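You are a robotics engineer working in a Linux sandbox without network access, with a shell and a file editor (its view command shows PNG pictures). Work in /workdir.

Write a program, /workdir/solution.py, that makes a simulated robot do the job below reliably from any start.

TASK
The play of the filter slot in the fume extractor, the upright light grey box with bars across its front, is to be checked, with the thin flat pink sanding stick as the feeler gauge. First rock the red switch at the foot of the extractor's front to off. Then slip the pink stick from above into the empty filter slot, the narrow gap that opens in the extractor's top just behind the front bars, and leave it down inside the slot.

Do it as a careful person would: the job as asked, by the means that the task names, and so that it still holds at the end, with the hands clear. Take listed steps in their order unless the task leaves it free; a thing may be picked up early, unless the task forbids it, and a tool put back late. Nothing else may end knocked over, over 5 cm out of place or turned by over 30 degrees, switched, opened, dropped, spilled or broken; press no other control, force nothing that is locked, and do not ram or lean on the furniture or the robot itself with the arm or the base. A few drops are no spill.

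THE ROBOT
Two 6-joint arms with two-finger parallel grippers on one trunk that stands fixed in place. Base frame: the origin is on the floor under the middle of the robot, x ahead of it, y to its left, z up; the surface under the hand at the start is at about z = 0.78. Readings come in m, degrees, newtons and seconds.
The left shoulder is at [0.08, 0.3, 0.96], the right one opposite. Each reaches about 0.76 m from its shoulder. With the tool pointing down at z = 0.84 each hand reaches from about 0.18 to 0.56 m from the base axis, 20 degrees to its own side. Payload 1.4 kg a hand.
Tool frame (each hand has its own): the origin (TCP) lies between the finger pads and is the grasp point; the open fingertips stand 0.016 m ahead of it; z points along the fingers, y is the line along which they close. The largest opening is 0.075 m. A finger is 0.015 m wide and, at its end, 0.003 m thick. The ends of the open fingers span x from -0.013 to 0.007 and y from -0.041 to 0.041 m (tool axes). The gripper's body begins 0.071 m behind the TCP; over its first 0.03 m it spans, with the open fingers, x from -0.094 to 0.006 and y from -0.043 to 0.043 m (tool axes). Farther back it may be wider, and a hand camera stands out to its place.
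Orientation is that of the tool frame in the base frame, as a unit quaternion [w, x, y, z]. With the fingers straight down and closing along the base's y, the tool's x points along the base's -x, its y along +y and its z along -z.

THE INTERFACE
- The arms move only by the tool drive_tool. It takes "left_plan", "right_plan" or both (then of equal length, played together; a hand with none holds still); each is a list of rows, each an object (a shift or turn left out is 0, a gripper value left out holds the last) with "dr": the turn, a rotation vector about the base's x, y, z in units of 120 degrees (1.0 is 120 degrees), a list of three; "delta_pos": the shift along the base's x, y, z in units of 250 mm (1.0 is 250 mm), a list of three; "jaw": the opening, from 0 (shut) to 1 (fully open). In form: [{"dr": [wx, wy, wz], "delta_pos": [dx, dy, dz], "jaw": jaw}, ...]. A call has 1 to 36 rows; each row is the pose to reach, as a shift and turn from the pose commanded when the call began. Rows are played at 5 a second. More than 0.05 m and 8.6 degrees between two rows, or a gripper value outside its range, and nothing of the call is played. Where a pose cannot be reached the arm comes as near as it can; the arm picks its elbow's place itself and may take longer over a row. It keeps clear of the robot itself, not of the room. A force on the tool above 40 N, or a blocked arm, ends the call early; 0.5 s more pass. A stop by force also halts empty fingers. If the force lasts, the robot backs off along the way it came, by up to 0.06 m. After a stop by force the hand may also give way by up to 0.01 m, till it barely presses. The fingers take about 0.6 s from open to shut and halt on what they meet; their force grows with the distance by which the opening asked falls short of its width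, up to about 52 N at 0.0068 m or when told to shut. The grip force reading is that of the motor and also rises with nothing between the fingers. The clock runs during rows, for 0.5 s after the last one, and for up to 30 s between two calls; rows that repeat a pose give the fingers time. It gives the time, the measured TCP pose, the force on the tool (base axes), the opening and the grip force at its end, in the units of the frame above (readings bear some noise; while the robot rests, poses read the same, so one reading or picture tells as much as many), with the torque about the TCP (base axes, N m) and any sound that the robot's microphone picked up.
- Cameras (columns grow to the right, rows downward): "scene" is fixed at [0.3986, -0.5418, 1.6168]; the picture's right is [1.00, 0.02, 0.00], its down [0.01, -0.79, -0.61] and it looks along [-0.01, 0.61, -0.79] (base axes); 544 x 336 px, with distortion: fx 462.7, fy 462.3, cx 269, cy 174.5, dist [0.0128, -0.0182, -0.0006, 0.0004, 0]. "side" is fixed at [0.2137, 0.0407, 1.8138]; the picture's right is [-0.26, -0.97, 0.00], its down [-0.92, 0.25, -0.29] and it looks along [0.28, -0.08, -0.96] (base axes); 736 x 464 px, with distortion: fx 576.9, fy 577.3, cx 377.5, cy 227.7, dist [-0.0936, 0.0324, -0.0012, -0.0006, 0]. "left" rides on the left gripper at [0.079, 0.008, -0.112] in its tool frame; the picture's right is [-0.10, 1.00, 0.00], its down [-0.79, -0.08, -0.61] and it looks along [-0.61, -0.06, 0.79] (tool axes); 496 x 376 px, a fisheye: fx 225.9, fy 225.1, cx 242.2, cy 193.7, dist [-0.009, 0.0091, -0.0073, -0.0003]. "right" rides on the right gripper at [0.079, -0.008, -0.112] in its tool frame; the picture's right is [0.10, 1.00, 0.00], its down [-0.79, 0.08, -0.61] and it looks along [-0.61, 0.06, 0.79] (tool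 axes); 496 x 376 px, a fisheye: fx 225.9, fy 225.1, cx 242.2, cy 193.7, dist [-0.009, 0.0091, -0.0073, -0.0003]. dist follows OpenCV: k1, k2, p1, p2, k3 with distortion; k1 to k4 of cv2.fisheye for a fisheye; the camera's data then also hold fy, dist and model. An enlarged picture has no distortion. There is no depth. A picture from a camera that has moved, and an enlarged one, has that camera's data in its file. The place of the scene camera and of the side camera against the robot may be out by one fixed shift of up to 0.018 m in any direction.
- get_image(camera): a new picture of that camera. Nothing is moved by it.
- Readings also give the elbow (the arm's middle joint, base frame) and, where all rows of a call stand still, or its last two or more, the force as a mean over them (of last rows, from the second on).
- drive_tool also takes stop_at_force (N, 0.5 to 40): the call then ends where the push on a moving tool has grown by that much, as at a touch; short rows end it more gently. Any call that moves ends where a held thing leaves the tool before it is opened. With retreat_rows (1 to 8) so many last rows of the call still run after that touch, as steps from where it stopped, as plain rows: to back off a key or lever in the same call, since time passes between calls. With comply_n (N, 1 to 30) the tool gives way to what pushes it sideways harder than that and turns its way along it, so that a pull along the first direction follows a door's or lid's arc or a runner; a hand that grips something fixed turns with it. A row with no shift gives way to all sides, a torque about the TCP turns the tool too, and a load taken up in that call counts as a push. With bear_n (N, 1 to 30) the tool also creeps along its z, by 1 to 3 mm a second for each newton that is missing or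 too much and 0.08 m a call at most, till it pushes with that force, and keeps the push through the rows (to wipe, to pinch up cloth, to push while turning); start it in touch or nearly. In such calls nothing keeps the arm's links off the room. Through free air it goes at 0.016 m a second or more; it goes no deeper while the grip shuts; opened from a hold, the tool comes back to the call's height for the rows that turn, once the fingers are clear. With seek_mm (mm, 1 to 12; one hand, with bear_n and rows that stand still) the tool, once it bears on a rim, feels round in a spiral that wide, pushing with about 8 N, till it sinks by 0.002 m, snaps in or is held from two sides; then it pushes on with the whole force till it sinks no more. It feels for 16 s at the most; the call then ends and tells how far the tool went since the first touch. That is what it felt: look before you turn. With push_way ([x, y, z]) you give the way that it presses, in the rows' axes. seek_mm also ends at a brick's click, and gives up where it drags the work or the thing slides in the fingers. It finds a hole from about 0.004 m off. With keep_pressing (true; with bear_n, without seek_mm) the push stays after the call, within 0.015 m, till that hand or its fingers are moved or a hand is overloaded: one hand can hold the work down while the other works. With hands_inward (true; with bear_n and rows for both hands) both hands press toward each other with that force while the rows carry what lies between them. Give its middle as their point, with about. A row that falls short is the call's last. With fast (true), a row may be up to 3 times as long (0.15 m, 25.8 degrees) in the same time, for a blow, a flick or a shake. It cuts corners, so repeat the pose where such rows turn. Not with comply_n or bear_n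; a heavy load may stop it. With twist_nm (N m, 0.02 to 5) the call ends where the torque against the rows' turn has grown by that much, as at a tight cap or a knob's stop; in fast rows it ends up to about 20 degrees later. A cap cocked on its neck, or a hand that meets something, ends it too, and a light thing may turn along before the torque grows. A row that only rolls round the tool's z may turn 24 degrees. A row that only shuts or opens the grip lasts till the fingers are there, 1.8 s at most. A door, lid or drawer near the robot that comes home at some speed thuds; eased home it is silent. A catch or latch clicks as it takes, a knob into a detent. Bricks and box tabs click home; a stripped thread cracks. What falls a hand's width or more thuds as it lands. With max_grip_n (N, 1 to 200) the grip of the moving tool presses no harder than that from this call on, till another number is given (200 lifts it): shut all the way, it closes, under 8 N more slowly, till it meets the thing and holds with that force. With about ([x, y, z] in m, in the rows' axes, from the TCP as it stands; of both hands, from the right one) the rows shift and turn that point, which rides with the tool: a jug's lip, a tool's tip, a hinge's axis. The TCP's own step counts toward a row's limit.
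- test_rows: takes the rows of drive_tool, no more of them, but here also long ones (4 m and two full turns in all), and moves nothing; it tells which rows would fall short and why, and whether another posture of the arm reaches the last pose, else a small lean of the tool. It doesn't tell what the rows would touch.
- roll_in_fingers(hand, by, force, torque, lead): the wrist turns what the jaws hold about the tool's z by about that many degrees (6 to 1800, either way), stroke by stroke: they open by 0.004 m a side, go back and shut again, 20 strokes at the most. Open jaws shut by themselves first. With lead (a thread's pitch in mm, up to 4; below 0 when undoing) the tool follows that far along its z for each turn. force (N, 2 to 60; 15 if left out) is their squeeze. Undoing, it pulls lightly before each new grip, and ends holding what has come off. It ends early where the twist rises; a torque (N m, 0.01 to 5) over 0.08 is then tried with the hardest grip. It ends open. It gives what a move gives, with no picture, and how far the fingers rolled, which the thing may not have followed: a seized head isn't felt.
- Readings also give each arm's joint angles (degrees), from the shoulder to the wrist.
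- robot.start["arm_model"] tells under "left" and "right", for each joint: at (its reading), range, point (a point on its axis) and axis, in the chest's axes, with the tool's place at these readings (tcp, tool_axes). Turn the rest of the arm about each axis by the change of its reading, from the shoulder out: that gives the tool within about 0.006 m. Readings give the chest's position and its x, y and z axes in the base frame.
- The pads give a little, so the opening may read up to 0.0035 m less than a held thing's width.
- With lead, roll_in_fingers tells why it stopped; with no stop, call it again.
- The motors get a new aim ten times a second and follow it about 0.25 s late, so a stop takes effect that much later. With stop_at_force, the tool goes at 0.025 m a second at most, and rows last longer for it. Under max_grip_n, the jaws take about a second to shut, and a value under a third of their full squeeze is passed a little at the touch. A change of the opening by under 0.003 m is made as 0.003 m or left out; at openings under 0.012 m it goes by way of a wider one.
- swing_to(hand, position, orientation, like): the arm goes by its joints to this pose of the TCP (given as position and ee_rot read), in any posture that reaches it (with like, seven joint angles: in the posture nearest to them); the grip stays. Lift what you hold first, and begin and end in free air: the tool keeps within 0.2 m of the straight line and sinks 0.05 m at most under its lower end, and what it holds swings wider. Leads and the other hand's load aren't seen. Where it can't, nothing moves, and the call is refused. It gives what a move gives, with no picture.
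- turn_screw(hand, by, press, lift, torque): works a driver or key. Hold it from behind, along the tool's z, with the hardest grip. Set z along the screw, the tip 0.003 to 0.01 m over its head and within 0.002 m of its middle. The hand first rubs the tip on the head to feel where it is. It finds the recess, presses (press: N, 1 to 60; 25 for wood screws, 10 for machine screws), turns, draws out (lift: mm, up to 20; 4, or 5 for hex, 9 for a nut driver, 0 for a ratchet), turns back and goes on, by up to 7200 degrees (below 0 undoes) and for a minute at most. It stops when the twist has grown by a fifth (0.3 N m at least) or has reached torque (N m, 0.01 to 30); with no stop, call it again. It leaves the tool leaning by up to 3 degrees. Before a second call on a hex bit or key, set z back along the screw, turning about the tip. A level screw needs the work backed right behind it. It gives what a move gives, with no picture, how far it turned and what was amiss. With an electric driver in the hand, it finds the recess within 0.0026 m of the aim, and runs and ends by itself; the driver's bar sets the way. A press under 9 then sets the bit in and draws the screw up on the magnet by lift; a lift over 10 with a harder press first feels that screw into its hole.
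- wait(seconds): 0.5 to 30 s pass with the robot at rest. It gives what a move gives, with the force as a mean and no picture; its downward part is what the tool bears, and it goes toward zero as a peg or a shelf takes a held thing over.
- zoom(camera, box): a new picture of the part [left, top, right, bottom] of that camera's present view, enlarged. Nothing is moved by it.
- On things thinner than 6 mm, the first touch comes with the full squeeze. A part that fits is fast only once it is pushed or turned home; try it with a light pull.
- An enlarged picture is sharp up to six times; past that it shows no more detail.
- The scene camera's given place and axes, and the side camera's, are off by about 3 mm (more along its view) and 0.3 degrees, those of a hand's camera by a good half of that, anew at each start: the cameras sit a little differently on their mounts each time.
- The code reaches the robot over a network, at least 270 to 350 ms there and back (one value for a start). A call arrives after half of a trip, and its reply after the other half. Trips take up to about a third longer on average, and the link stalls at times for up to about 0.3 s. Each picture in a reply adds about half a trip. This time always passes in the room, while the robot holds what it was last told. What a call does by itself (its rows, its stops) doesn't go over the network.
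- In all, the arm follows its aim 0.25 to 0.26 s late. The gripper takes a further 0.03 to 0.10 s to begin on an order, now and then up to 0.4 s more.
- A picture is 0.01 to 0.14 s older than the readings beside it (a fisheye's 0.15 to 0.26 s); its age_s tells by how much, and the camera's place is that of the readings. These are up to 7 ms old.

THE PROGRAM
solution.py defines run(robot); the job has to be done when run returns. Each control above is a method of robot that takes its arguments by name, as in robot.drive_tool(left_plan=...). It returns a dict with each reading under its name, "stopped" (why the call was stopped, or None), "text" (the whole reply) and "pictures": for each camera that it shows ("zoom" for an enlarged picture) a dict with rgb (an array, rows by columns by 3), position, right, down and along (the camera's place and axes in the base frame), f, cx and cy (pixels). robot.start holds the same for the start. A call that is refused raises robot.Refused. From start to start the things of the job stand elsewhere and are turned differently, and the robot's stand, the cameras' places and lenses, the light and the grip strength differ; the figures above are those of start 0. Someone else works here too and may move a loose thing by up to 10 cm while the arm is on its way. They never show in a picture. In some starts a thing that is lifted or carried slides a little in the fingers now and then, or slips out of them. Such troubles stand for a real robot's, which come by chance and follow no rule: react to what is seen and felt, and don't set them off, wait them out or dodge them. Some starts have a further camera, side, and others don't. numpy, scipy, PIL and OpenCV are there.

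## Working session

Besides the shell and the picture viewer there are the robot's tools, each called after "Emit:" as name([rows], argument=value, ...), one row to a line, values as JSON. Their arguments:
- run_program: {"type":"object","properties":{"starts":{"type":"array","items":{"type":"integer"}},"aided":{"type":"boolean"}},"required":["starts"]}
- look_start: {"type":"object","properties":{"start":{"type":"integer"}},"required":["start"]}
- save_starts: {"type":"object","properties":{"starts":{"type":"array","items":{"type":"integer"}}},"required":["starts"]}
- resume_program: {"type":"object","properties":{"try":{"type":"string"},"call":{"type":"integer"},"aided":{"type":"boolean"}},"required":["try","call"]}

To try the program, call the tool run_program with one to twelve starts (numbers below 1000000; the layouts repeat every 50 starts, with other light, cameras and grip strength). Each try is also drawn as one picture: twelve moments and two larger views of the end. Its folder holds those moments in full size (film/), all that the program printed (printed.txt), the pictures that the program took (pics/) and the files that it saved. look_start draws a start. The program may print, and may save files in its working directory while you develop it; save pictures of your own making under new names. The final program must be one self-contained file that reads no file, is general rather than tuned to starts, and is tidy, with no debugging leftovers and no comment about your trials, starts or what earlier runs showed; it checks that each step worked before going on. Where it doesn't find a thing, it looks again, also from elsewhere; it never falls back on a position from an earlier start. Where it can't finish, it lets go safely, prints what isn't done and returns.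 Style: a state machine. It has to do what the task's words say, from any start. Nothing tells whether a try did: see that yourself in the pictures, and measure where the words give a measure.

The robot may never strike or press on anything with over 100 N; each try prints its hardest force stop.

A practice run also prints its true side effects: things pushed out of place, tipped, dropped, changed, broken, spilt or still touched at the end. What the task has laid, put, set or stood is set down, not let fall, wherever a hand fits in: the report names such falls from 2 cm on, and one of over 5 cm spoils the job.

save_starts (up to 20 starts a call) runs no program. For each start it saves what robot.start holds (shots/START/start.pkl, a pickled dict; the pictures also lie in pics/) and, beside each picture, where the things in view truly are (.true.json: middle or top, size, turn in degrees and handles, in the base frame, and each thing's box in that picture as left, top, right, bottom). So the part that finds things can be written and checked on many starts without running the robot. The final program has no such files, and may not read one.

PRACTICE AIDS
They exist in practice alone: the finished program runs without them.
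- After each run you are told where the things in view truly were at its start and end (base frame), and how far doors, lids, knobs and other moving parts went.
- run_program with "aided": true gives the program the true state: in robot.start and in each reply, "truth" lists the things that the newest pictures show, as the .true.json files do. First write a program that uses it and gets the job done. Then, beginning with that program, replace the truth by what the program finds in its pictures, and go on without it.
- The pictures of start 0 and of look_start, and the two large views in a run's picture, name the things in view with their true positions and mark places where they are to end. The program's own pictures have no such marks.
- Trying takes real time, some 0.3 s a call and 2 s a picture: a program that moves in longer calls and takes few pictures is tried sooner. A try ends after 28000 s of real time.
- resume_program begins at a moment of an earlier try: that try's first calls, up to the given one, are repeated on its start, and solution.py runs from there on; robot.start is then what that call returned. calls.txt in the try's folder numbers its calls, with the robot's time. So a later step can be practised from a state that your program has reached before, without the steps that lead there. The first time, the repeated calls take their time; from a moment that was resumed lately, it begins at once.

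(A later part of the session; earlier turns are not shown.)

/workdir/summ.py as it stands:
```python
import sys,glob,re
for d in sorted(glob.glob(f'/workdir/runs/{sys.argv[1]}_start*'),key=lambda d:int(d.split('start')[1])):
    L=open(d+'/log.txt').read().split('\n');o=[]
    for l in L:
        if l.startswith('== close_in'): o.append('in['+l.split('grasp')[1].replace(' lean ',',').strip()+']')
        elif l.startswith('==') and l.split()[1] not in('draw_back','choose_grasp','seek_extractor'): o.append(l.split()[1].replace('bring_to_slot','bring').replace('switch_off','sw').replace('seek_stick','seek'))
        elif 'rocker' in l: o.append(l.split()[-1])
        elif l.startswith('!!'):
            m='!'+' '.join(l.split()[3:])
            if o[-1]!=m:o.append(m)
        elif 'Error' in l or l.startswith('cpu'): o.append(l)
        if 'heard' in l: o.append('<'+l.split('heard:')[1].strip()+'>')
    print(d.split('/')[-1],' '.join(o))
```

```bash
cd /workdir && ls && wc -l src/* && cat build.sh && cat src/j_job.py
```

```text
__pycache__
build.sh
dev.py
dev_head.py
ds.py
inject.py
lib.py
mont.py
old
p1.py
pics
probe_arm.py
runs
salt.py
shots
solution.py
src
start0
summ.py
t1.py
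t10.py
t11.py
t12.py
t13.py
t14.py
t2.py
t3.py
t4.py
t5.py
t6.py
t7.py
t8.py
t9.py
tail.py
trouble.py
v
   90 src/a_geom.py
  122 src/c_view.py
  173 src/d_fit.py
   39 src/e_things.py
  189 src/f_find.py
  168 src/g_arm.py
   82 src/h_room.py
  108 src/i_plan.py
  376 src/j_job.py
 1347 total
#!/bin/bash
# usage: build.sh [tail.py]
cat src/[a-w]_*.py $@ > solution.py
python3 -m py_compile solution.py && wc -l solution.py
# --------------------------------------------------------------------------
# The job
# --------------------------------------------------------------------------

# Poses near the robot from which a hand looks over the bench: (x, y outward, z, pitch, swing).
LOOKOUTS = [(0.31, 0.25, 1.04, 45, -18), (0.31, 0.2, 1.0, 25, -20), (0.28, 0.3, 1.06, 50, -40),
            (0.28, 0.3, 1.06, 45, 10), (0.28, 0.14, 1.0, 15, -30)]
PARKED = (0.26, 0.36, 1.0, 30, 0)
OVER_TOP = 0.245                        # height of the stick's foot on its way over the extractor
MOST_SETBACKS = 10
MOST_STATES = 120


def station(hand, x, y, z, pitch, swing):
    return pose(rz(hand.outward * swing) @ ry(-pitch) @ DOWN, [x, hand.outward * y, z])


class Job:
    """A state machine: each state does one step, checks it and returns the next state."""

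    def __init__(self, robot):
        self.link = Link(robot)
        self.left, self.right = Hand(self.link, "left"), Hand(self.link, "right")
        self.hand = self.left           # the hand at work on the stick
        self.extractor = None           # its pose, to which all else is related
        self.stick = self.grasp = self.spot = self.entry = None
        self.switched_off = self.slotted = False

    def run(self):
        state, setbacks = self.draw_back, 0
        for _ in range(MOST_STATES):
            try:
                state = state()
            except Setback as setback:
                print(f"Setback in {state.__name__}: {setback}.")
                state, setbacks = self.recover, setbacks + 1
            if state is None or setbacks > MOST_SETBACKS:
                break
        self.finish()

    # ---- Looking and getting about

    def sight(self, hand):
        """Look with a hand and correct it by the extractor: (view, its pose there or None)."""
        view = hand.look()
        clear = view.clear.copy()
        if hand.load is not None:
            view.hide(carry(inverse(hand.mount) @ hand.load, corners(-HALF, HALF)), 5)
        place, quality = None, 0.0
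        if self.extractor is not None:
            place, quality = track(EXTRACTOR, view, inverse(hand.camera()) @ self.extractor,
                                   (3.5, 10.0, 0.0))
        if place is None or not extractor_shows(view, place, quality):
            place = find_extractor(view, hand.camera())
        view.clear = clear
        if place is None:
            return view, None
        tool = inverse(hand.mount @ place)
        if self.extractor is None or not hand.near(self.extractor @ tool, 0.04, 10):
            facing = levelled(hand.camera() @ place)[:3, :3]
            self.extractor = pose(facing, hand.pose()[:3, 3] - facing @ tool[:3, 3])
        hand.correct(self.extractor @ inverse(place))
        return view, place

    def must_sight(self, hand):
        view, place = self.sight(hand)
        if place is None:
            raise Setback("the extractor is not where it was")
        return view, place

    def go_to(self, hand, post):
        """Take an empty hand to a lookout or to its parking place."""
        goal = station(hand, *post)
        if self.extractor is None:
            hand.move(goal)
        elif not hand.near(goal, 0.03, 6):
            travel(hand, self.extractor, goal)

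    # ---- The extractor and its switch

    def draw_back(self):
        for hand in (self.left, self.right):
            here = hand.pose()
            hand.move(pose(here[:3, :3], [min(here[0, 3], 0.3), here[1, 3], 0.95]), 0.0)
        return self.seek_extractor

    def seek_extractor(self):
        for lookout, hand in itertools.product(LOOKOUTS, (self.right, self.left)):
            self.go_to(hand, lookout)
            if self.sight(hand)[1] is not None:
                return self.switch_off
        raise Setback("the extractor was not found")

    def read_switch(self, hand):
        """The switch's tilt as a hand sees it, or None."""
        view, place = self.must_sight(hand)
        angle = rocker_angle(hand.look_closer(view, carry(place, [ROCKER_PIVOT]), 45), place)
        return rocker_angle(view, place) if angle is None else angle

    def switch_off(self):
        hand = self.right if carry(self.extractor, ROCKER_PIVOT)[1] < 0.03 else self.left
        attitude = ry(-45) @ DOWN @ rz(90 * hand.outward)
        tip = FINGERTIP + [-0.001, 0.002 * hand.outward, 0]

        def aim(x, z):
            return self.extractor @ pose(attitude, [x, ROCKER_PIVOT[1], z] - attitude @ tip)

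        def reached():
            return carry(inverse(self.extractor) @ hand.pose(), tip)

        def press(height):
            hand.move(aim(-0.078, height + 0.002))
            self.must_sight(hand)
            for _ in range(12):
                if reached()[0] < -0.062:
                    hand.move(aim(reached()[0] + 0.003, height + 0.002))
            resting = hand.reading("force")
            for _ in range(14):
                rise = np.clip(height - reached()[2], -0.001, 0.002)
                hand.step(self.extractor[:3, :3] @ [0.003, 0, rise])
                if ("click" in self.link.reading["text"] or reached()[0] > -0.048
                        or np.linalg.norm(hand.reading("force") - resting) > 9):
                    break
            hand.move(aim(-0.085, 0.02))

        travel(hand, self.extractor, aim(-0.125, 0.08), 0.0)
        self.must_sight(hand)
        for height in (0.0125, 0.0145, 0.011, None):
            hand.move(aim(-0.095, 0.04))
            angle = self.read_switch(hand)
            if angle is not None and angle < -ROCKER_ON / 4:
                break
            if height is None:
                raise Setback("the switch did not go over")
            press(height)
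        self.switched_off = True
        self.go_to(hand, PARKED)
        return None if self.slotted else self.seek_stick

    # ---- Picking up the stick

    def spot_stick(self, view, camera, expected=None):
        """The pose of the stick where a view shows it on the bench, or None."""
        place = find_stick(view, inverse(camera) @ self.extractor)
        if place is None and expected is not None:
            place = fit_lying(view, inverse(camera) @ expected)
        if place is None:
            return None
        level = self.extractor[2, 3] + HALF[2]
        middle = view.on_level(view.project(place[:3, 3]), level, camera)[0]
        stick = levelled(pose((camera @ place)[:3, :3], middle))
        core = carry(inverse(self.extractor) @ stick, 0.8 * SPINE)
        return stick if box_distance(core, *CASE).min() > 0 else None

    def seek_stick(self):
        for hand in (self.left, self.right):
            for lookout in LOOKOUTS[1:] + LOOKOUTS[:1]:
                self.go_to(hand, lookout)
                self.stick = self.spot_stick(self.sight(hand)[0], hand.camera())
                if self.stick is not None:
                    return self.choose_grasp
            self.go_to(hand, PARKED)
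        for name in sorted({"scene", "side"} & set(self.link.robot.start["pictures"])):
            view = View(self.link.call("get_image", camera=name)["pictures"][name])
            self.stick = self.spot_stick(view, view.frame)
            if self.stick is not None:
                return self.choose_grasp
        raise Setback("the pink stick was not found")

    def choose_grasp(self):
        for hand, other in itertools.permutations((self.left, self.right)):
            plan = (end_grasp(hand, self.extractor, self.stick)
                    or shift_grasp(hand, self.extractor, self.stick))
            if plan is not None:
                self.hand, (self.stick, self.grasp, self.spot) = hand, plan
                self.go_to(other, PARKED)
                return self.close_in
        raise Setback("no hand can take the stick where it lies")

    def close_in(self):
        hand = self.hand
        travel(hand, self.extractor, above(hand, self.stick @ self.grasp, 0.08), OPENING)
        seen = self.spot_stick(self.sight(hand)[0], hand.camera(), self.stick)
        if seen is None:
            raise Setback("the stick is not where it was")
        seen = max(both_ways(seen), key=lambda way: way[:3, 0] @ self.stick[:3, 0])
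        step, self.stick = inverse(self.stick) @ seen, seen
        if np.linalg.norm(step[:2, 3]) > 0.025 or abs(heading(step[:3, 0])) > 10:
            return self.choose_grasp
        for height in (0.045, HOVER):
            hand.settle(above(hand, self.stick @ self.grasp, height), 0.004, 1.5, 3)
            place = fit_lying(hand.look(), inverse(hand.camera()) @ self.stick)
            if place is None:
                raise Setback("the stick is no longer under the hand")
            hand.offset[2] += self.stick[2, 3] - (hand.camera() @ place)[2, 3]
            self.stick = levelled(hand.camera() @ place)
        return self.take

    def touch_down(self, hand, goal):
        """Lower a hand onto the bench, and take the height that it finds as the bench's."""
        hand.settle(shifted(goal, 0.014 * UP), 0.002, 1.0, 3)
        for _ in range(15):
            before = hand.miss(goal)[0][2]
            hand.move(shifted(goal, (-before - 0.005) * UP))
            rest, push = hand.miss(goal)[0][2], hand.reading("force")[2]
            touches = push > 4.5 and rest - before < 0.003 or push > 9
            if touches and abs(rest) < 0.016:
                hand.offset[2] += rest
                return
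            if touches or rest > 0.016:
                break
        raise Setback("the hand did not find the bench where it should be")

    def take(self):
        hand = self.hand
        self.touch_down(hand, self.stick @ self.grasp)
        hand.step(0 * UP, 0.0, 3)
        if abs(hand.reading("width") - 2 * HALF[1]) > 0.005:
            hand.step(0.003 * UP, OPENING, 3)
            raise Setback("the fingers missed the stick")
        hand.load = inverse(self.grasp)
        hand.settle(above(hand, hand.pose(), 0.04), 0.012, 3.0)
        self.see_load(hand, hand.look())
        if self.spot is not None:
            return self.lay_handy
        if abs(carry(inverse(hand.load), FINGERTIP)[0] + HALF[0] - OVERHANG) > 0.009:
            raise Setback("the fingers hold the stick badly")
        return self.bring_to_slot

    def see_load(self, hand, view, ends=True):
        """Measure how the stick sits in the fingers; without `ends`, only how it is swung."""
        pivot = carry(inverse(hand.mount), FINGERTIP)
        place = fit_held(view, inverse(hand.mount) @ hand.load, pivot, range(-24, 25, 8))
        if place is None:
            raise Setback("the stick is not where the fingers took it")
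        closer = hand.look_closer(view, carry(place, corners(-HALF, HALF)), 25)
        finer = fit_held(closer, place, pivot)
        load = hand.mount @ (place if finer is None else finer)
        if not ends:
            slid = carry(inverse(load), FINGERTIP) - carry(inverse(hand.load), FINGERTIP)
            load = load @ pose(place=[slid[0], 0, 0])
        hand.load = load

    def lay_handy(self):
        hand = self.hand
        goal = self.spot @ inverse(hand.load)
        travel(hand, self.extractor, above(hand, goal, 0.04))
        self.touch_down(hand, goal)
        hand.load = None
        hand.step(0 * UP, OPENING, 3)
        hand.settle(above(hand, hand.pose(), 0.06), 0.012, 3.0)
        self.stick = self.spot
        return self.choose_grasp

    # ---- Putting it into the slot

    def over_slot(self, height, back=0.0):
        tool = slot_pose(self.extractor, self.hand.load, *self.entry, height)
        return shifted(tool, -back * self.extractor[:3, 0])

    def foot(self):
        """The held stick's lower end, in the extractor's axes."""
        return carry(inverse(self.extractor) @ self.hand.pose() @ self.hand.load, [HALF[0], 0, 0])

    def bring_to_slot(self):
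        hand = self.hand
        self.entry = slot_entry(hand, self.extractor, hand.load)
        if self.entry is None:
            raise Setback("the slot is out of reach with this grasp")
        travel(hand, self.extractor, self.over_slot(0.09, 0.08))
        self.see_load(hand, self.must_sight(hand)[0], ends=False)
        hand.settle(self.over_slot(0.11, 0.06), 0.005)
        self.must_sight(hand)
        hand.settle(self.over_slot(OVER_TOP, 0.06), 0.008, 2.0)
        self.see_load(hand, hand.look())
        hand.move(self.over_slot(OVER_TOP))
        return self.lower

    def sink(self, height):
        """Lower the upright stick in short steps that keep it on the slot's middle."""
        hand = self.hand
        for _ in range(16):
            aside, _, foot = self.foot() - [SLOT_MIDDLE, 0, 0]
            if abs(aside) > 0.012 and foot < TOP_BAR[2]:
                raise Setback("the stick has missed the slot")
            astray = abs(aside) > 0.003 or not hand.near(self.over_slot(foot), 0.01, 1.5)
            if foot < height + 0.002 and not astray:
                return
            stopped = hand.move(self.over_slot(max(height, foot - (0.001 if astray else 0.009))))
            if stopped or np.any(np.abs(hand.reading("force")) > [18, 18, 10]):
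                break
        raise Setback("the stick does not go down freely")

    def lower(self):
        hand = self.hand
        self.sink(0.218)
        self.see_load(hand, hand.look())
        self.sink(0.218)
        for height in (0.192, 0.165, 0.125, 0.08):
            self.sink(height)
            self.see_load(hand, self.sight(hand)[0], ends=False)
        for _ in range(8):
            gap = carry(inverse(hand.pose()) @ self.extractor, TOP_BAR + [0, self.entry[0], 0])[0]
            if gap < 0.009:
                break
            hand.move(self.over_slot(self.foot()[2] - min(gap - 0.007, 0.007)))
        self.must_sight(hand)
        if abs(self.foot()[0] - SLOT_MIDDLE) > 0.012 or self.foot()[2] > SLOT[0][2] + 0.035:
            raise Setback("the stick is not down in the slot")
        return self.let_go

    def let_go(self):
        hand = self.hand
        hand.load = None
        hand.step(0 * UP, 0.034, 3)
        clear = shifted(hand.pose(), 0.03 * UP)
        hand.move(clear, pace=0.006)
        hand.settle(clear, 0.012, 3.0)
        hand.move(shifted(clear, -0.08 * self.extractor[:3, 0]))
        return self.check

    def check(self):
        """See from the front whether the stick is in the slot and the switch still off."""
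        self.go_to(self.hand, PARKED)
        for hand in (self.right, self.left):
            self.go_to(hand, LOOKOUTS[0])
            view, place = self.sight(hand)
            if place is not None:
                closer = hand.look_closer(view, carry(place, corners(*CASE)), 5)
                self.slotted = stick_in_slot(closer, place)
            if self.slotted:
                self.switched_off = (self.read_switch(hand) or 0) < ROCKER_ON / 2
                return None if self.switched_off else self.switch_off
            self.go_to(hand, PARKED)
        return self.seek_stick

    # ---- When a step hasn't worked out

    def recover(self):
        """Get clear; a stick that is still held is laid down, to be taken anew."""
        hand = self.hand
        if hand.load is None:
            for hand in (self.left, self.right):
                if self.extractor is not None and clearances(
                        hand, self.extractor, hand.angles(), OPENING).min() < 0.04:
                    clear = shifted(above(hand, hand.pose(), 0.05), -0.015 * self.extractor[:3, 0])
                    hand.settle(clear, 0.012, 3.0)
            return self.check if self.switched_off else self.seek_extractor
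        if self.entry is not None and box_distance(self.foot(), CASE[0], CASE[1] + 0.1 * UP) < 0.02:
            for height in np.linspace(self.foot()[2], OVER_TOP, 7)[1:]:
                hand.move(shifted(hand.pose(), (height - self.foot()[2]) * UP), pace=0.01)
            hand.move(self.over_slot(OVER_TOP, 0.08))
        self.spot = nearest_spot(hand, self.extractor, handy_spots(hand, self.extractor),
                                 hand.pose() @ hand.load, inverse(hand.load))
        if self.spot is None:
            hand.load = inverse(self.grasp)
            raise Setback("there is no place to lay the stick as it is held")
        return self.lay_handy

    def finish(self):
        """Lay down what is still held, take the hands clear and tell what is not done."""
        for _ in range(3):
            with contextlib.suppress(Setback):
                if not (self.switched_off and self.slotted) and self.recover() == self.lay_handy:
                    self.lay_handy()
                for hand in (self.left, self.right):
                    self.go_to(hand, PARKED)
                break
        if not self.switched_off:
            print("Not done: the extractor is not switched off.")
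        if not self.slotted:
            print("Not done: the pink stick is not seen in the filter slot.")


def run(robot):
    Job(robot).run()
```

```bash
cd /workdir && python3 summ.py 016 | cut -c1-220; cat runs/016_start12004/log.txt | cut -c1-200 | head -150
```

```text
016_start1000 sw 12 <click> -9 seek in[0,0 shift] take lay_handy in[-58,15 direct] take bring lower let_go check -9 finish cpu 15
016_start2018 sw !the extractor is not where it was recover sw !the extractor is not where it was recover sw !the extractor is not where it was recover sw 12 <click> -9 seek in[0,-15 shift] take lay_handy in[-58,15 direc
016_start3002 sw 11 <click> -9 seek in[20,0 shift] take lay_handy in[-58,15 direct] take bring lower let_go check -8 finish cpu 19
016_start4006 sw 11 <click> -9 seek in[-58,10 direct] take bring lower let_go check -6 finish cpu 14
016_start5009 sw 11 <click> -8 seek in[58,-40 shift] take lay_handy in[-58,15 direct] take bring lower let_go check -8 finish cpu 19
016_start6016 sw 11 <click> -9 seek in[58,-40 shift] take lay_handy in[-58,15 direct] take bring lower let_go check -9 finish cpu 16
016_start7025 sw 11 <click> -9 seek in[0,0 shift] take lay_handy in[-58,15 direct] take bring lower let_go check -8 finish cpu 17
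016_start8026 sw 11 <click> -8 seek in[0,-30 shift] take lay_handy in[-58,15 direct] take bring lower let_go check -8 finish cpu 17
016_start9027 sw 12 <click> -8 seek in[20,-40 shift] take lay_handy in[-58,15 direct] take bring lower let_go check -7 finish cpu 17
016_start10028 sw 11 <click> -9 seek in[0,-15 shift] take lay_handy in[-58,15 direct] take bring lower let_go check -8 finish cpu 16
016_start11029 sw 11 <click> -8 seek in[40,-40 shift] take lay_handy in[-58,15 direct] take bring lower let_go check -8 finish cpu 16
016_start12004 sw 12 <click> -9 seek in[0,0 shift] take lay_handy in[-58,15 direct] take bring lower !the stick does not go down freely recover lay_handy !the hand did not find the bench where it should be recover lay_ha
== draw_back 
  2s l n7 tip [302.8 300.2 933.6] F [3.  0.6 0.8] w 0.0 g 34  
  4s r n5 tip [ 298.7 -299.7  930.7] F [ 1.1 -0.2 -1.1] w 0.0 g 37  
== seek_extractor 
  7s r n10 tip [ 321.9 -249.  1032.9] F [1.3 0.4 1.8] w 0.0 g 37  
  look 0 r  
    fix [-0. -0.  0.] [-0.5  2.  -0. ]
== switch_off 
  14s r n16 tip [-124.3  -66.8   80.3] F [ 0.  -0.4  1.7] w 0.0 g 36  
  look 1 r  
    fix [ 1.4 -2.6 -1.1] [-0.9  1.3  0.1]
  17s r n4 tip [-100.7  -69.7   36.2] F [-3.1 -0.8  1.7] w 0.0 g 37  
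  look 2 r  
    fix [ 0.5 -1.8  1.8] [-1.3  3.   0.6]
  look 3 r [162, 91, 252, 181] 
    rocker 12
  20s r n3 tip [-79.4 -69.1  14. ] F [-2.1 -0.2  1.8] w 0.0 g 36  
  look 4 r  
    fix [ 2.5 -0.6 -2.8] [-0.6  1.2  0.4]
  22s r n2 tip [-74.4 -69.2   7.1] F [-2.  -0.1 -3.1] w 0.0 g 37  
  24s r n2 tip [-70.8 -68.3  13.8] F [ 0.1  0.5 -3.4] w 0.0 g 37  
  25s r n2 tip [-67.3 -68.9  16.2] F [-1.1  0.5  1.2] w 0.0 g 37  
  26s r n2 tip [-62.3 -68.3  18.1] F [-2.4 -0.2  1.8] w 0.0 g 37  
  28s r n2 tip [-60.3 -68.2  15.8] F [-2.6 -0.7  0.7] w 0.0 g 36  
  29s r n2 tip [-57.4 -68.5  15. ] F [-1.7 -0.9  2.2] w 0.0 g 36  
  30s r n2 tip [-57.1 -69.5  11.2] F [-4.2 -0.9  0.7] w 0.0 g 36  
  32s r n2 tip [-56.2 -69.3  10. ] F [-4.3 -1.4  1.1] w 0.0 g 36  
  33s r n2 tip [-54.6 -69.7   8.9] F [-4.4 -0.2  1.7] w 0.0 g 37  
  34s r n2 tip [-53.5 -70.    8.3] F [-4.2 -1.3  0.5] w 0.0 g 37  
  35s r n2 tip [-51.6 -70.1   8.4] F [-4.4 -0.1  0.1] w 0.0 g 37   heard: click
  37s r n3 tip [-77.  -69.   23.8] F [ 4.9  2.2 -4.5] w 0.0 g 37  
  38s r n3 tip [-93.6 -67.5  40.4] F [ 2.5  0.3 -2.2] w 0.0 g 37  
  look 5 r  
    fix [ 0.8 -3.3  0.1] [-1.1  2.5  0.2]
  look 6 r [172, 95, 262, 185] 
    rocker -9
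  44s r n18 tip [-269.8 -209.9  203.4] F [ 1.4  1.  -1.2] w 0.0 g 37  
== seek_stick 
  47s l n8 tip [-197.3  348.2  205.1] F [2.7 0.  1. ] w 0.0 g 33  
  look 7 l  
    fix [ 3.   2.8 10.1] [ 0.7  0.8 -3. ]
== choose_grasp stick [-65.3 268.7   3. ] 17
== close_in stick [-65.3 268.7   3. ] -163 grasp 0 lean 0 shift
  53s l n12 tip [-65.5 267.4  83.8] F [-5.9  1.5  0. ] w 41.6 g 0  
  look 8 l  
    fix [2.3 5.6 4.7] [-1.   0.5 -3. ]
  57s l n3 tip [-66.9 269.   47.5] F [ 1.5 -1.2  1.9] w 41.6 g 0  
  look 9 l  
  59s l n3 tip [-68.9 268.6  18.5] F [0.6 0.7 1.7] w 41.6 g 0  
  look 10 l  
== take stick [-69.9 267.7   3. ] -164
  61s l n2 tip [-70.3 267.5  12.6] F [ 0.7 -0.2  1.4] w 41.6 g 0  
  62s l n2 tip [-70.7 267.5   7.1] F [ 2.6 -1.2  1.2] w 41.6 g 0  
  63s l n2 tip [-68.5 267.    4.2] F [ 0.  -0.2  1.8] w 41.6 g 0  
  64s l n2 tip [-69.4 267.6   2. ] F [-1.6  1.2  3.7] w 41.6 g 1  
  66s l n2 tip [-69.4 267.2   1.8] F [ 1.  -0.1  5.6] w 41.6 g 0  
  68s l n4 tip [-69.8 268.4  -0.3] F [ 0.1 -0.3  4.6] w 18.1 g 52  
  69s l n4 tip [-77.  271.8  17.9] F [ 1.2 -0.8 -2.1] w 18.1 g 51 foot [-144.4  253.2   22.8] ax [-55.2 -15.2   1.5] 
  71s l n3 tip [-69.1 267.9  40.3] F [-1.5  1.1 -3.1] w 18.1 g 51 foot [-136.6  249.3   43.4] ax [-55.3 -15.2   0.1] 
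  look 11 l  
  look 12 l [185, 36, 286, 268] 
    load tip [ 0.1  0.5 -1.4] lean -0.0 side -0.5 centre [-69.2 268.3  41.7] ax [-55.1 -15.6   0.1]
== lay_handy 
  77s l n21 tip [-77.9 279.2  48.8] F [ 1.4 -0.7  0.4] w 18.1 g 51 foot [-78.3 349.1  49.6] ax [-0.8 57.3 -0.5] 
  78s l n3 tip [-78.2 277.4  22.3] F [ 0.2 -0.1  1.1] w 17.8 g 51 foot [-77.5 347.3  22.6] ax [ 0.2 57.3 -0.9] 
  80s l n2 tip [-80.7 280.2  13.9] F [1.1 0.  0.9] w 17.8 g 51 foot [-80.1 350.1  15.4] ax [ 0.1 57.3  0.1] 
  81s l n2 tip [-81.3 280.7   9.1] F [-1.   1.5  0.4] w 17.8 g 52 foot [-80.6 350.6  10.8] ax [ 0.1 57.3  0.2] 
  82s l n2 tip [-80.9 279.9   4.2] F [-1.3  1.4  0.7] w 17.8 g 51 foot [-80.3 349.8   5.9] ax [ 0.1 57.3  0.2] 
  84s l n2 tip [-79.9 279.7   2.7] F [-0.1 -0.1  3.1] w 17.8 g 51 foot [-79.3 349.6   4.2] ax [ 0.1 57.3  0.1] 
  85s l n2 tip [-79.5 280.2   2.2] F [ 2.9 -2.3  5.9] w 17.8 g 51 foot [-79.1 350.1   3.6] ax [-0.  57.3 -0. ] 
  87s l n4 tip [-88.8 281.5   2.5] F [-0.2 -1.7  6.5] w 41.8 g 0  
  89s l n5 tip [-85.2 280.5  42.6] F [ 0.   0.6 -1.6] w 42.0 g 0  
  90s l n3 tip [-88.4 282.6  61.8] F [-0.4 -0.2 -3.5] w 42.0 g 0  
== choose_grasp stick [-80. 280.   3.] 90
== close_in stick [-80. 280.   3.] -90 grasp -58 lean 15 direct
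  97s l n31 tip [-78.6 337.6  83.2] F [ 2.4 -0.5 -0.9] w 42.0 g 0  
  look 13 l  
  100s l n3 tip [-75.5 340.5  55.1] F [-0.4 -0.7  2.9] w 42.0 g 0  
  101s l n2 tip [-77.6 339.8  46. ] F [0.7 0.2 0.8] w 42.0 g 0  
  look 14 l  
  104s l n3 tip [-76.7 339.6  19.4] F [-0.2 -0.8  1.4] w 42.0 g 0  
  look 15 l  
== take stick [-77.2 281.3   3. ] -90
  105s l n2 tip [-76.8 339.3  14.8] F [-0.1  0.2  2.5] w 42.0 g 0  
  106s l n2 tip [-78.1 339.8   7.8] F [-1.6  0.   1.3] w 42.0 g 0  
  108s l n2 tip [-75.3 339.    5. ] F [1.5 0.4 2.1] w 42.0 g 0  
  109s l n2 tip [-75.6 339.3   4.1] F [1.6 0.  4.7] w 42.0 g 0  
  111s l n4 tip [-79.7 338.8   0.6] F [-0.4  1.   4.6] w 18.1 g 51  
  113s l n4 tip [-83.  339.4  27.8] F [ 0.6  0.2 -1. ] w 18.1 g 52 foot [-83.5 211.4  29.8] ax [ -0.2 -57.3   0. ] 
  114s l n2 tip [-80.  339.6  38.3] F [ 1.   0.2 -2.7] w 18.1 g 51 foot [-80.4 211.6  40.5] ax [ -0.2 -57.3   0.1] 
  look 16 l  
  look 17 l [182, 0, 282, 211] 
    load tip [-60.    0.5  -0.3] lean 15.5 side -0.4 centre [-80.3 279.6  38.2] ax [  0.2 -57.3  -0.4]
== bring_to_slot 
  122s l n27 tip [-106.3   51.5  226.4] F [-0.5  3.9 -0.5] w 18.1 g 52 foot [-107.    52.4   96.4] ax [ -0.2   0.2 -57.3] 
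  look 18 l  
    fix [ 2.8  5.4 -4. ] [ 3.8  0.4 -2.3]
  look 19 l [181, 0, 281, 210] 
    load tip [-60.    0.    5.5] lean 11.0 side 0.1 centre [-104.9   57.4  159.2] ax [ -4.2   6.  -56.8]
  124s l n3 tip [-93.7  45.6 233.9] F [ 0.9 -2.3 -0.6] w 18.1 g 52 foot [-89.1  45.9 103.9] ax [ -0.4   0.5 -57.3] 
  126s l n2 tip [-93.6  49.  239.5] F [ 1.7 -3.9  0.3] w 18.1 g 52 foot [-88.4  48.4 109.5] ax [ -0.1   0.1 -57.3] 
  look 20 l  
    fix [ 0.5  2.4 -3.3] [ 4.4  0.1 -2.4]
  129s l n8 tip [-94.   53.5 378.1] F [-2.   3.2 -4.4] w 18.1 g 51 foot [-87.4  51.9 248.2] ax [  0.5  -0.4 -57.3] 
  look 21 l  
  look 22 l [183, 0, 281, 211] 
    load tip [-57.2  -0.2   7.4] lean 13.0 side 0.1 centre [-84.2  51.7 321.3] ax [  2.5  -0.6 -57.2]
  132s l n4 tip [-36.4  53.8 378. ] F [-3.4  3.7 -2.3] w 18.1 g 51 foot [-28.2  51.6 250.8] ax [  0.4  -0.5 -57.3] 
== lower 
  133s l n2 tip [-36.   51.3 373.2] F [ 2.5 -5.8  3.7] w 18.1 g 50 foot [-28.3  49.3 246. ] ax [  0.1  -0.4 -57.3] 
  135s l n2 tip [-36.3  50.4 362.3] F [ 1.2 -2.2  2.3] w 18.1 g 51 foot [-29.8  50.4 235.1] ax [ -0.4   0.5 -57.3] 
  136s l n2 tip [-34.3  48.8 344.2] F [ 2.7 -4.5  3.2] w 18.1 g 52 foot [-28.4  49.8 217. ] ax [ -0.6   1.  -57.3] 
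  look 23 l  
  look 24 l [184, 0, 281, 210] 
    load tip [-58.4   0.    5.7] lean 14.1 side 0.0 centre [-28.1  48.8 285.8] ax [  0.5   0.7 -57.3]
  138s l n2 tip [-34.1  49.8 331.4] F [ 3.6 -5.4  2.1] w 18.1 g 51 foot [-28.1  50.3 203. ] ax [  0.2   0.5 -57.3] 
  140s l n2 tip [-34.2  51.7 323.9] F [ 3.1 -5.   2.1] w 18.1 g 51 foot [-28.3  51.3 195.4] ax [  0.1   0.2 -57.3] 
  141s l n2 tip [-34.3  51.2 321. ] F [ 1.8 -4.3  0.8] w 18.1 g 51 foot [-28.6  49.9 192.6] ax [ -0.   -0.2 -57.3] 
  look 25 l  
  look 26 l [184, 0, 281, 210] 
    load tip [-58.4   0.1   5.6] lean 14.2 side 0.0 centre [-28.7  50.3 262.6] ax [  0.   -0.2 -57.3]
  144s l n2 tip [-33.9  51.  312.2] F [ 3.2 -4.5  1.8] w 18.1 g 51 foot [-28.   49.8 183.7] ax [  0.1  -0.2 -57.3] 
  145s l n2 tip [-34.7  50.8 302.3] F [ 2.4 -3.9  1.9] w 18.1 g 52 foot [-30.4  50.  173.8] ax [ -0.5  -0.  -57.3] 
  146s l n2 tip [-34.2  50.1 294.4] F [ 2.3 -3.4 -0.4] w 18.1 g 51 foot [-29.4  48.9 166. ] ax [ -0.3  -0.2 -57.3] 
  look 27 l  
    fix [ 2.3  1.4 -4.1] [ 4.   0.9 -2.4]
  look 28 l [182, 0, 281, 210] 
    load tip [-58.4  -0.    7.3] lean 11.0 side 0.2 centre [-29.7  48.  234.6] ax [ -4.2   0.  -57.1]
  149s l n2 tip [-33.6  51.2 289.8] F [-0.6  1.5 -1.1] w 18.1 g 51 foot [-26.5  50.  161.3] ax [ -0.1  -0.  -57.3] 
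  151s l n2 tip [-35.3  51.4 284.4] F [ 3.2 -3.5  1.7] w 18.1 g 51 foot [-27.1  49.6 156.1] ax [  0.5  -0.4 -57.3] 
  152s l n2 tip [-35.8  51.8 280.6] F [ 2.9 -2.5  1.2] w 18.1 g 51 foot [-27.8  49.6 152.3] ax [  0.4  -0.5 -57.3] 
  153s l n2 tip [-36.   51.2 279.8] F [-1.1  0.6  1.7] w 18.1 g 51 foot [-27.5  48.4 151.5] ax [  0.6  -0.8 -57.3] 
  154s l n2 tip [-35.4  51.5 279.5] F [0.3 0.  1.9] w 18.1 g 52 foot [-26.5  48.8 151.2] ax [  0.8  -0.7 -57.3] 
  156s l n2 tip [-35.3  51.6 278.7] F [-0.7  0.3  5.4] w 18.1 g 51 foot [-26.4  48.8 150.4] ax [  0.8  -0.8 -57.3] 
  157s l n2 tip [-35.5  51.5 278.4] F [-1.9  2.1  4.6] w 18.1 g 51 foot [-26.3  48.3 150.1] ax [  0.9  -1.  -57.3] 
  158s l n2 tip [-34.2  51.1 277.9] F [-4.3  4.1  4.9] w 18.1 g 51 foot [-25.   47.8 149.6] ax [  0.9  -1.  -57.3] 
  159s l n2 tip [-34.1  50.3 278.3] F [-2.9  4.6  4.1] w 18.1 g 51 foot [-25.5  47.7 150. ] ax [  0.6  -0.7 -57.3] 
  161s l n2 tip [-34.8  50.  278.3] F [-3.4  4.9  2.3] w 18.1 g 51 foot [-26.9  47.6 149.9] ax [  0.3  -0.6 -57.3] 
  162s l n2 tip [-35.   49.7 278. ] F [ 0.2 -0.2  8.1] w 18.1 g 51 foot [-27.2  47.  149.6] ax [  0.3  -0.7 -57.3] 
  163s l n2 tip [-34.8  49.5 277.5] F [-1.4  0.6  8.4] w 18.1 g 50 foot [-25.9  46.8 149.2] ax [  0.8  -0.7 -57.3] 
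  164s l n2 tip [-33.6  49.8 276.7] F [-3.3  3.4  7.1] w 18.1 g 51 foot [-23.5  46.2 148.5] ax [  1.3  -1.2 -57.3] 
  166s l n2 tip [-33.5  50.  277. ] F [-1.5  2.8  5.8] w 18.1 g 51 foot [-25.1  45.8 148.7] ax [  0.5  -1.4 -57.3] 
  167s l n2 tip [-34.2  49.2 277.2] F [-1.4  3.   6.1] w 18.1 g 51 foot [-26.5  45.8 148.8] ax [  0.2  -1.1 -57.3] 
  168s l n2 tip [-35.1  48.5 276.7] F [-0.5  2.3  7.4] w 18.1 g 51 foot [-27.1  45.7 148.4] ax [  0.4  -0.8 -57.3] 
!! setback sink the stick does not go down freely
!! setback lower the stick does not go down freely
== recover 
  170s l n3 tip [-36.4  48.8 277.3] F [1.  0.1 5.3] w 18.1 g 51 foot [-31.   48.3 148.8] ax [ -0.8   0.3 -57.3] 
  172s l n5 tip [-45.8  59.2 262.5] F [-3.1  5.9 -0.6] w 18.1 g 51 foot [-51.6  75.7 135.1] ax [ -5.8   7.9 -56.5] 
  174s l n8 tip [-47.9  59.3 310.4] F [-2.6  6.  -2.4] w 18.1 g 51 foot [-56.8  80.2 183.8] ax [ -7.1   9.8 -56. ] 
```

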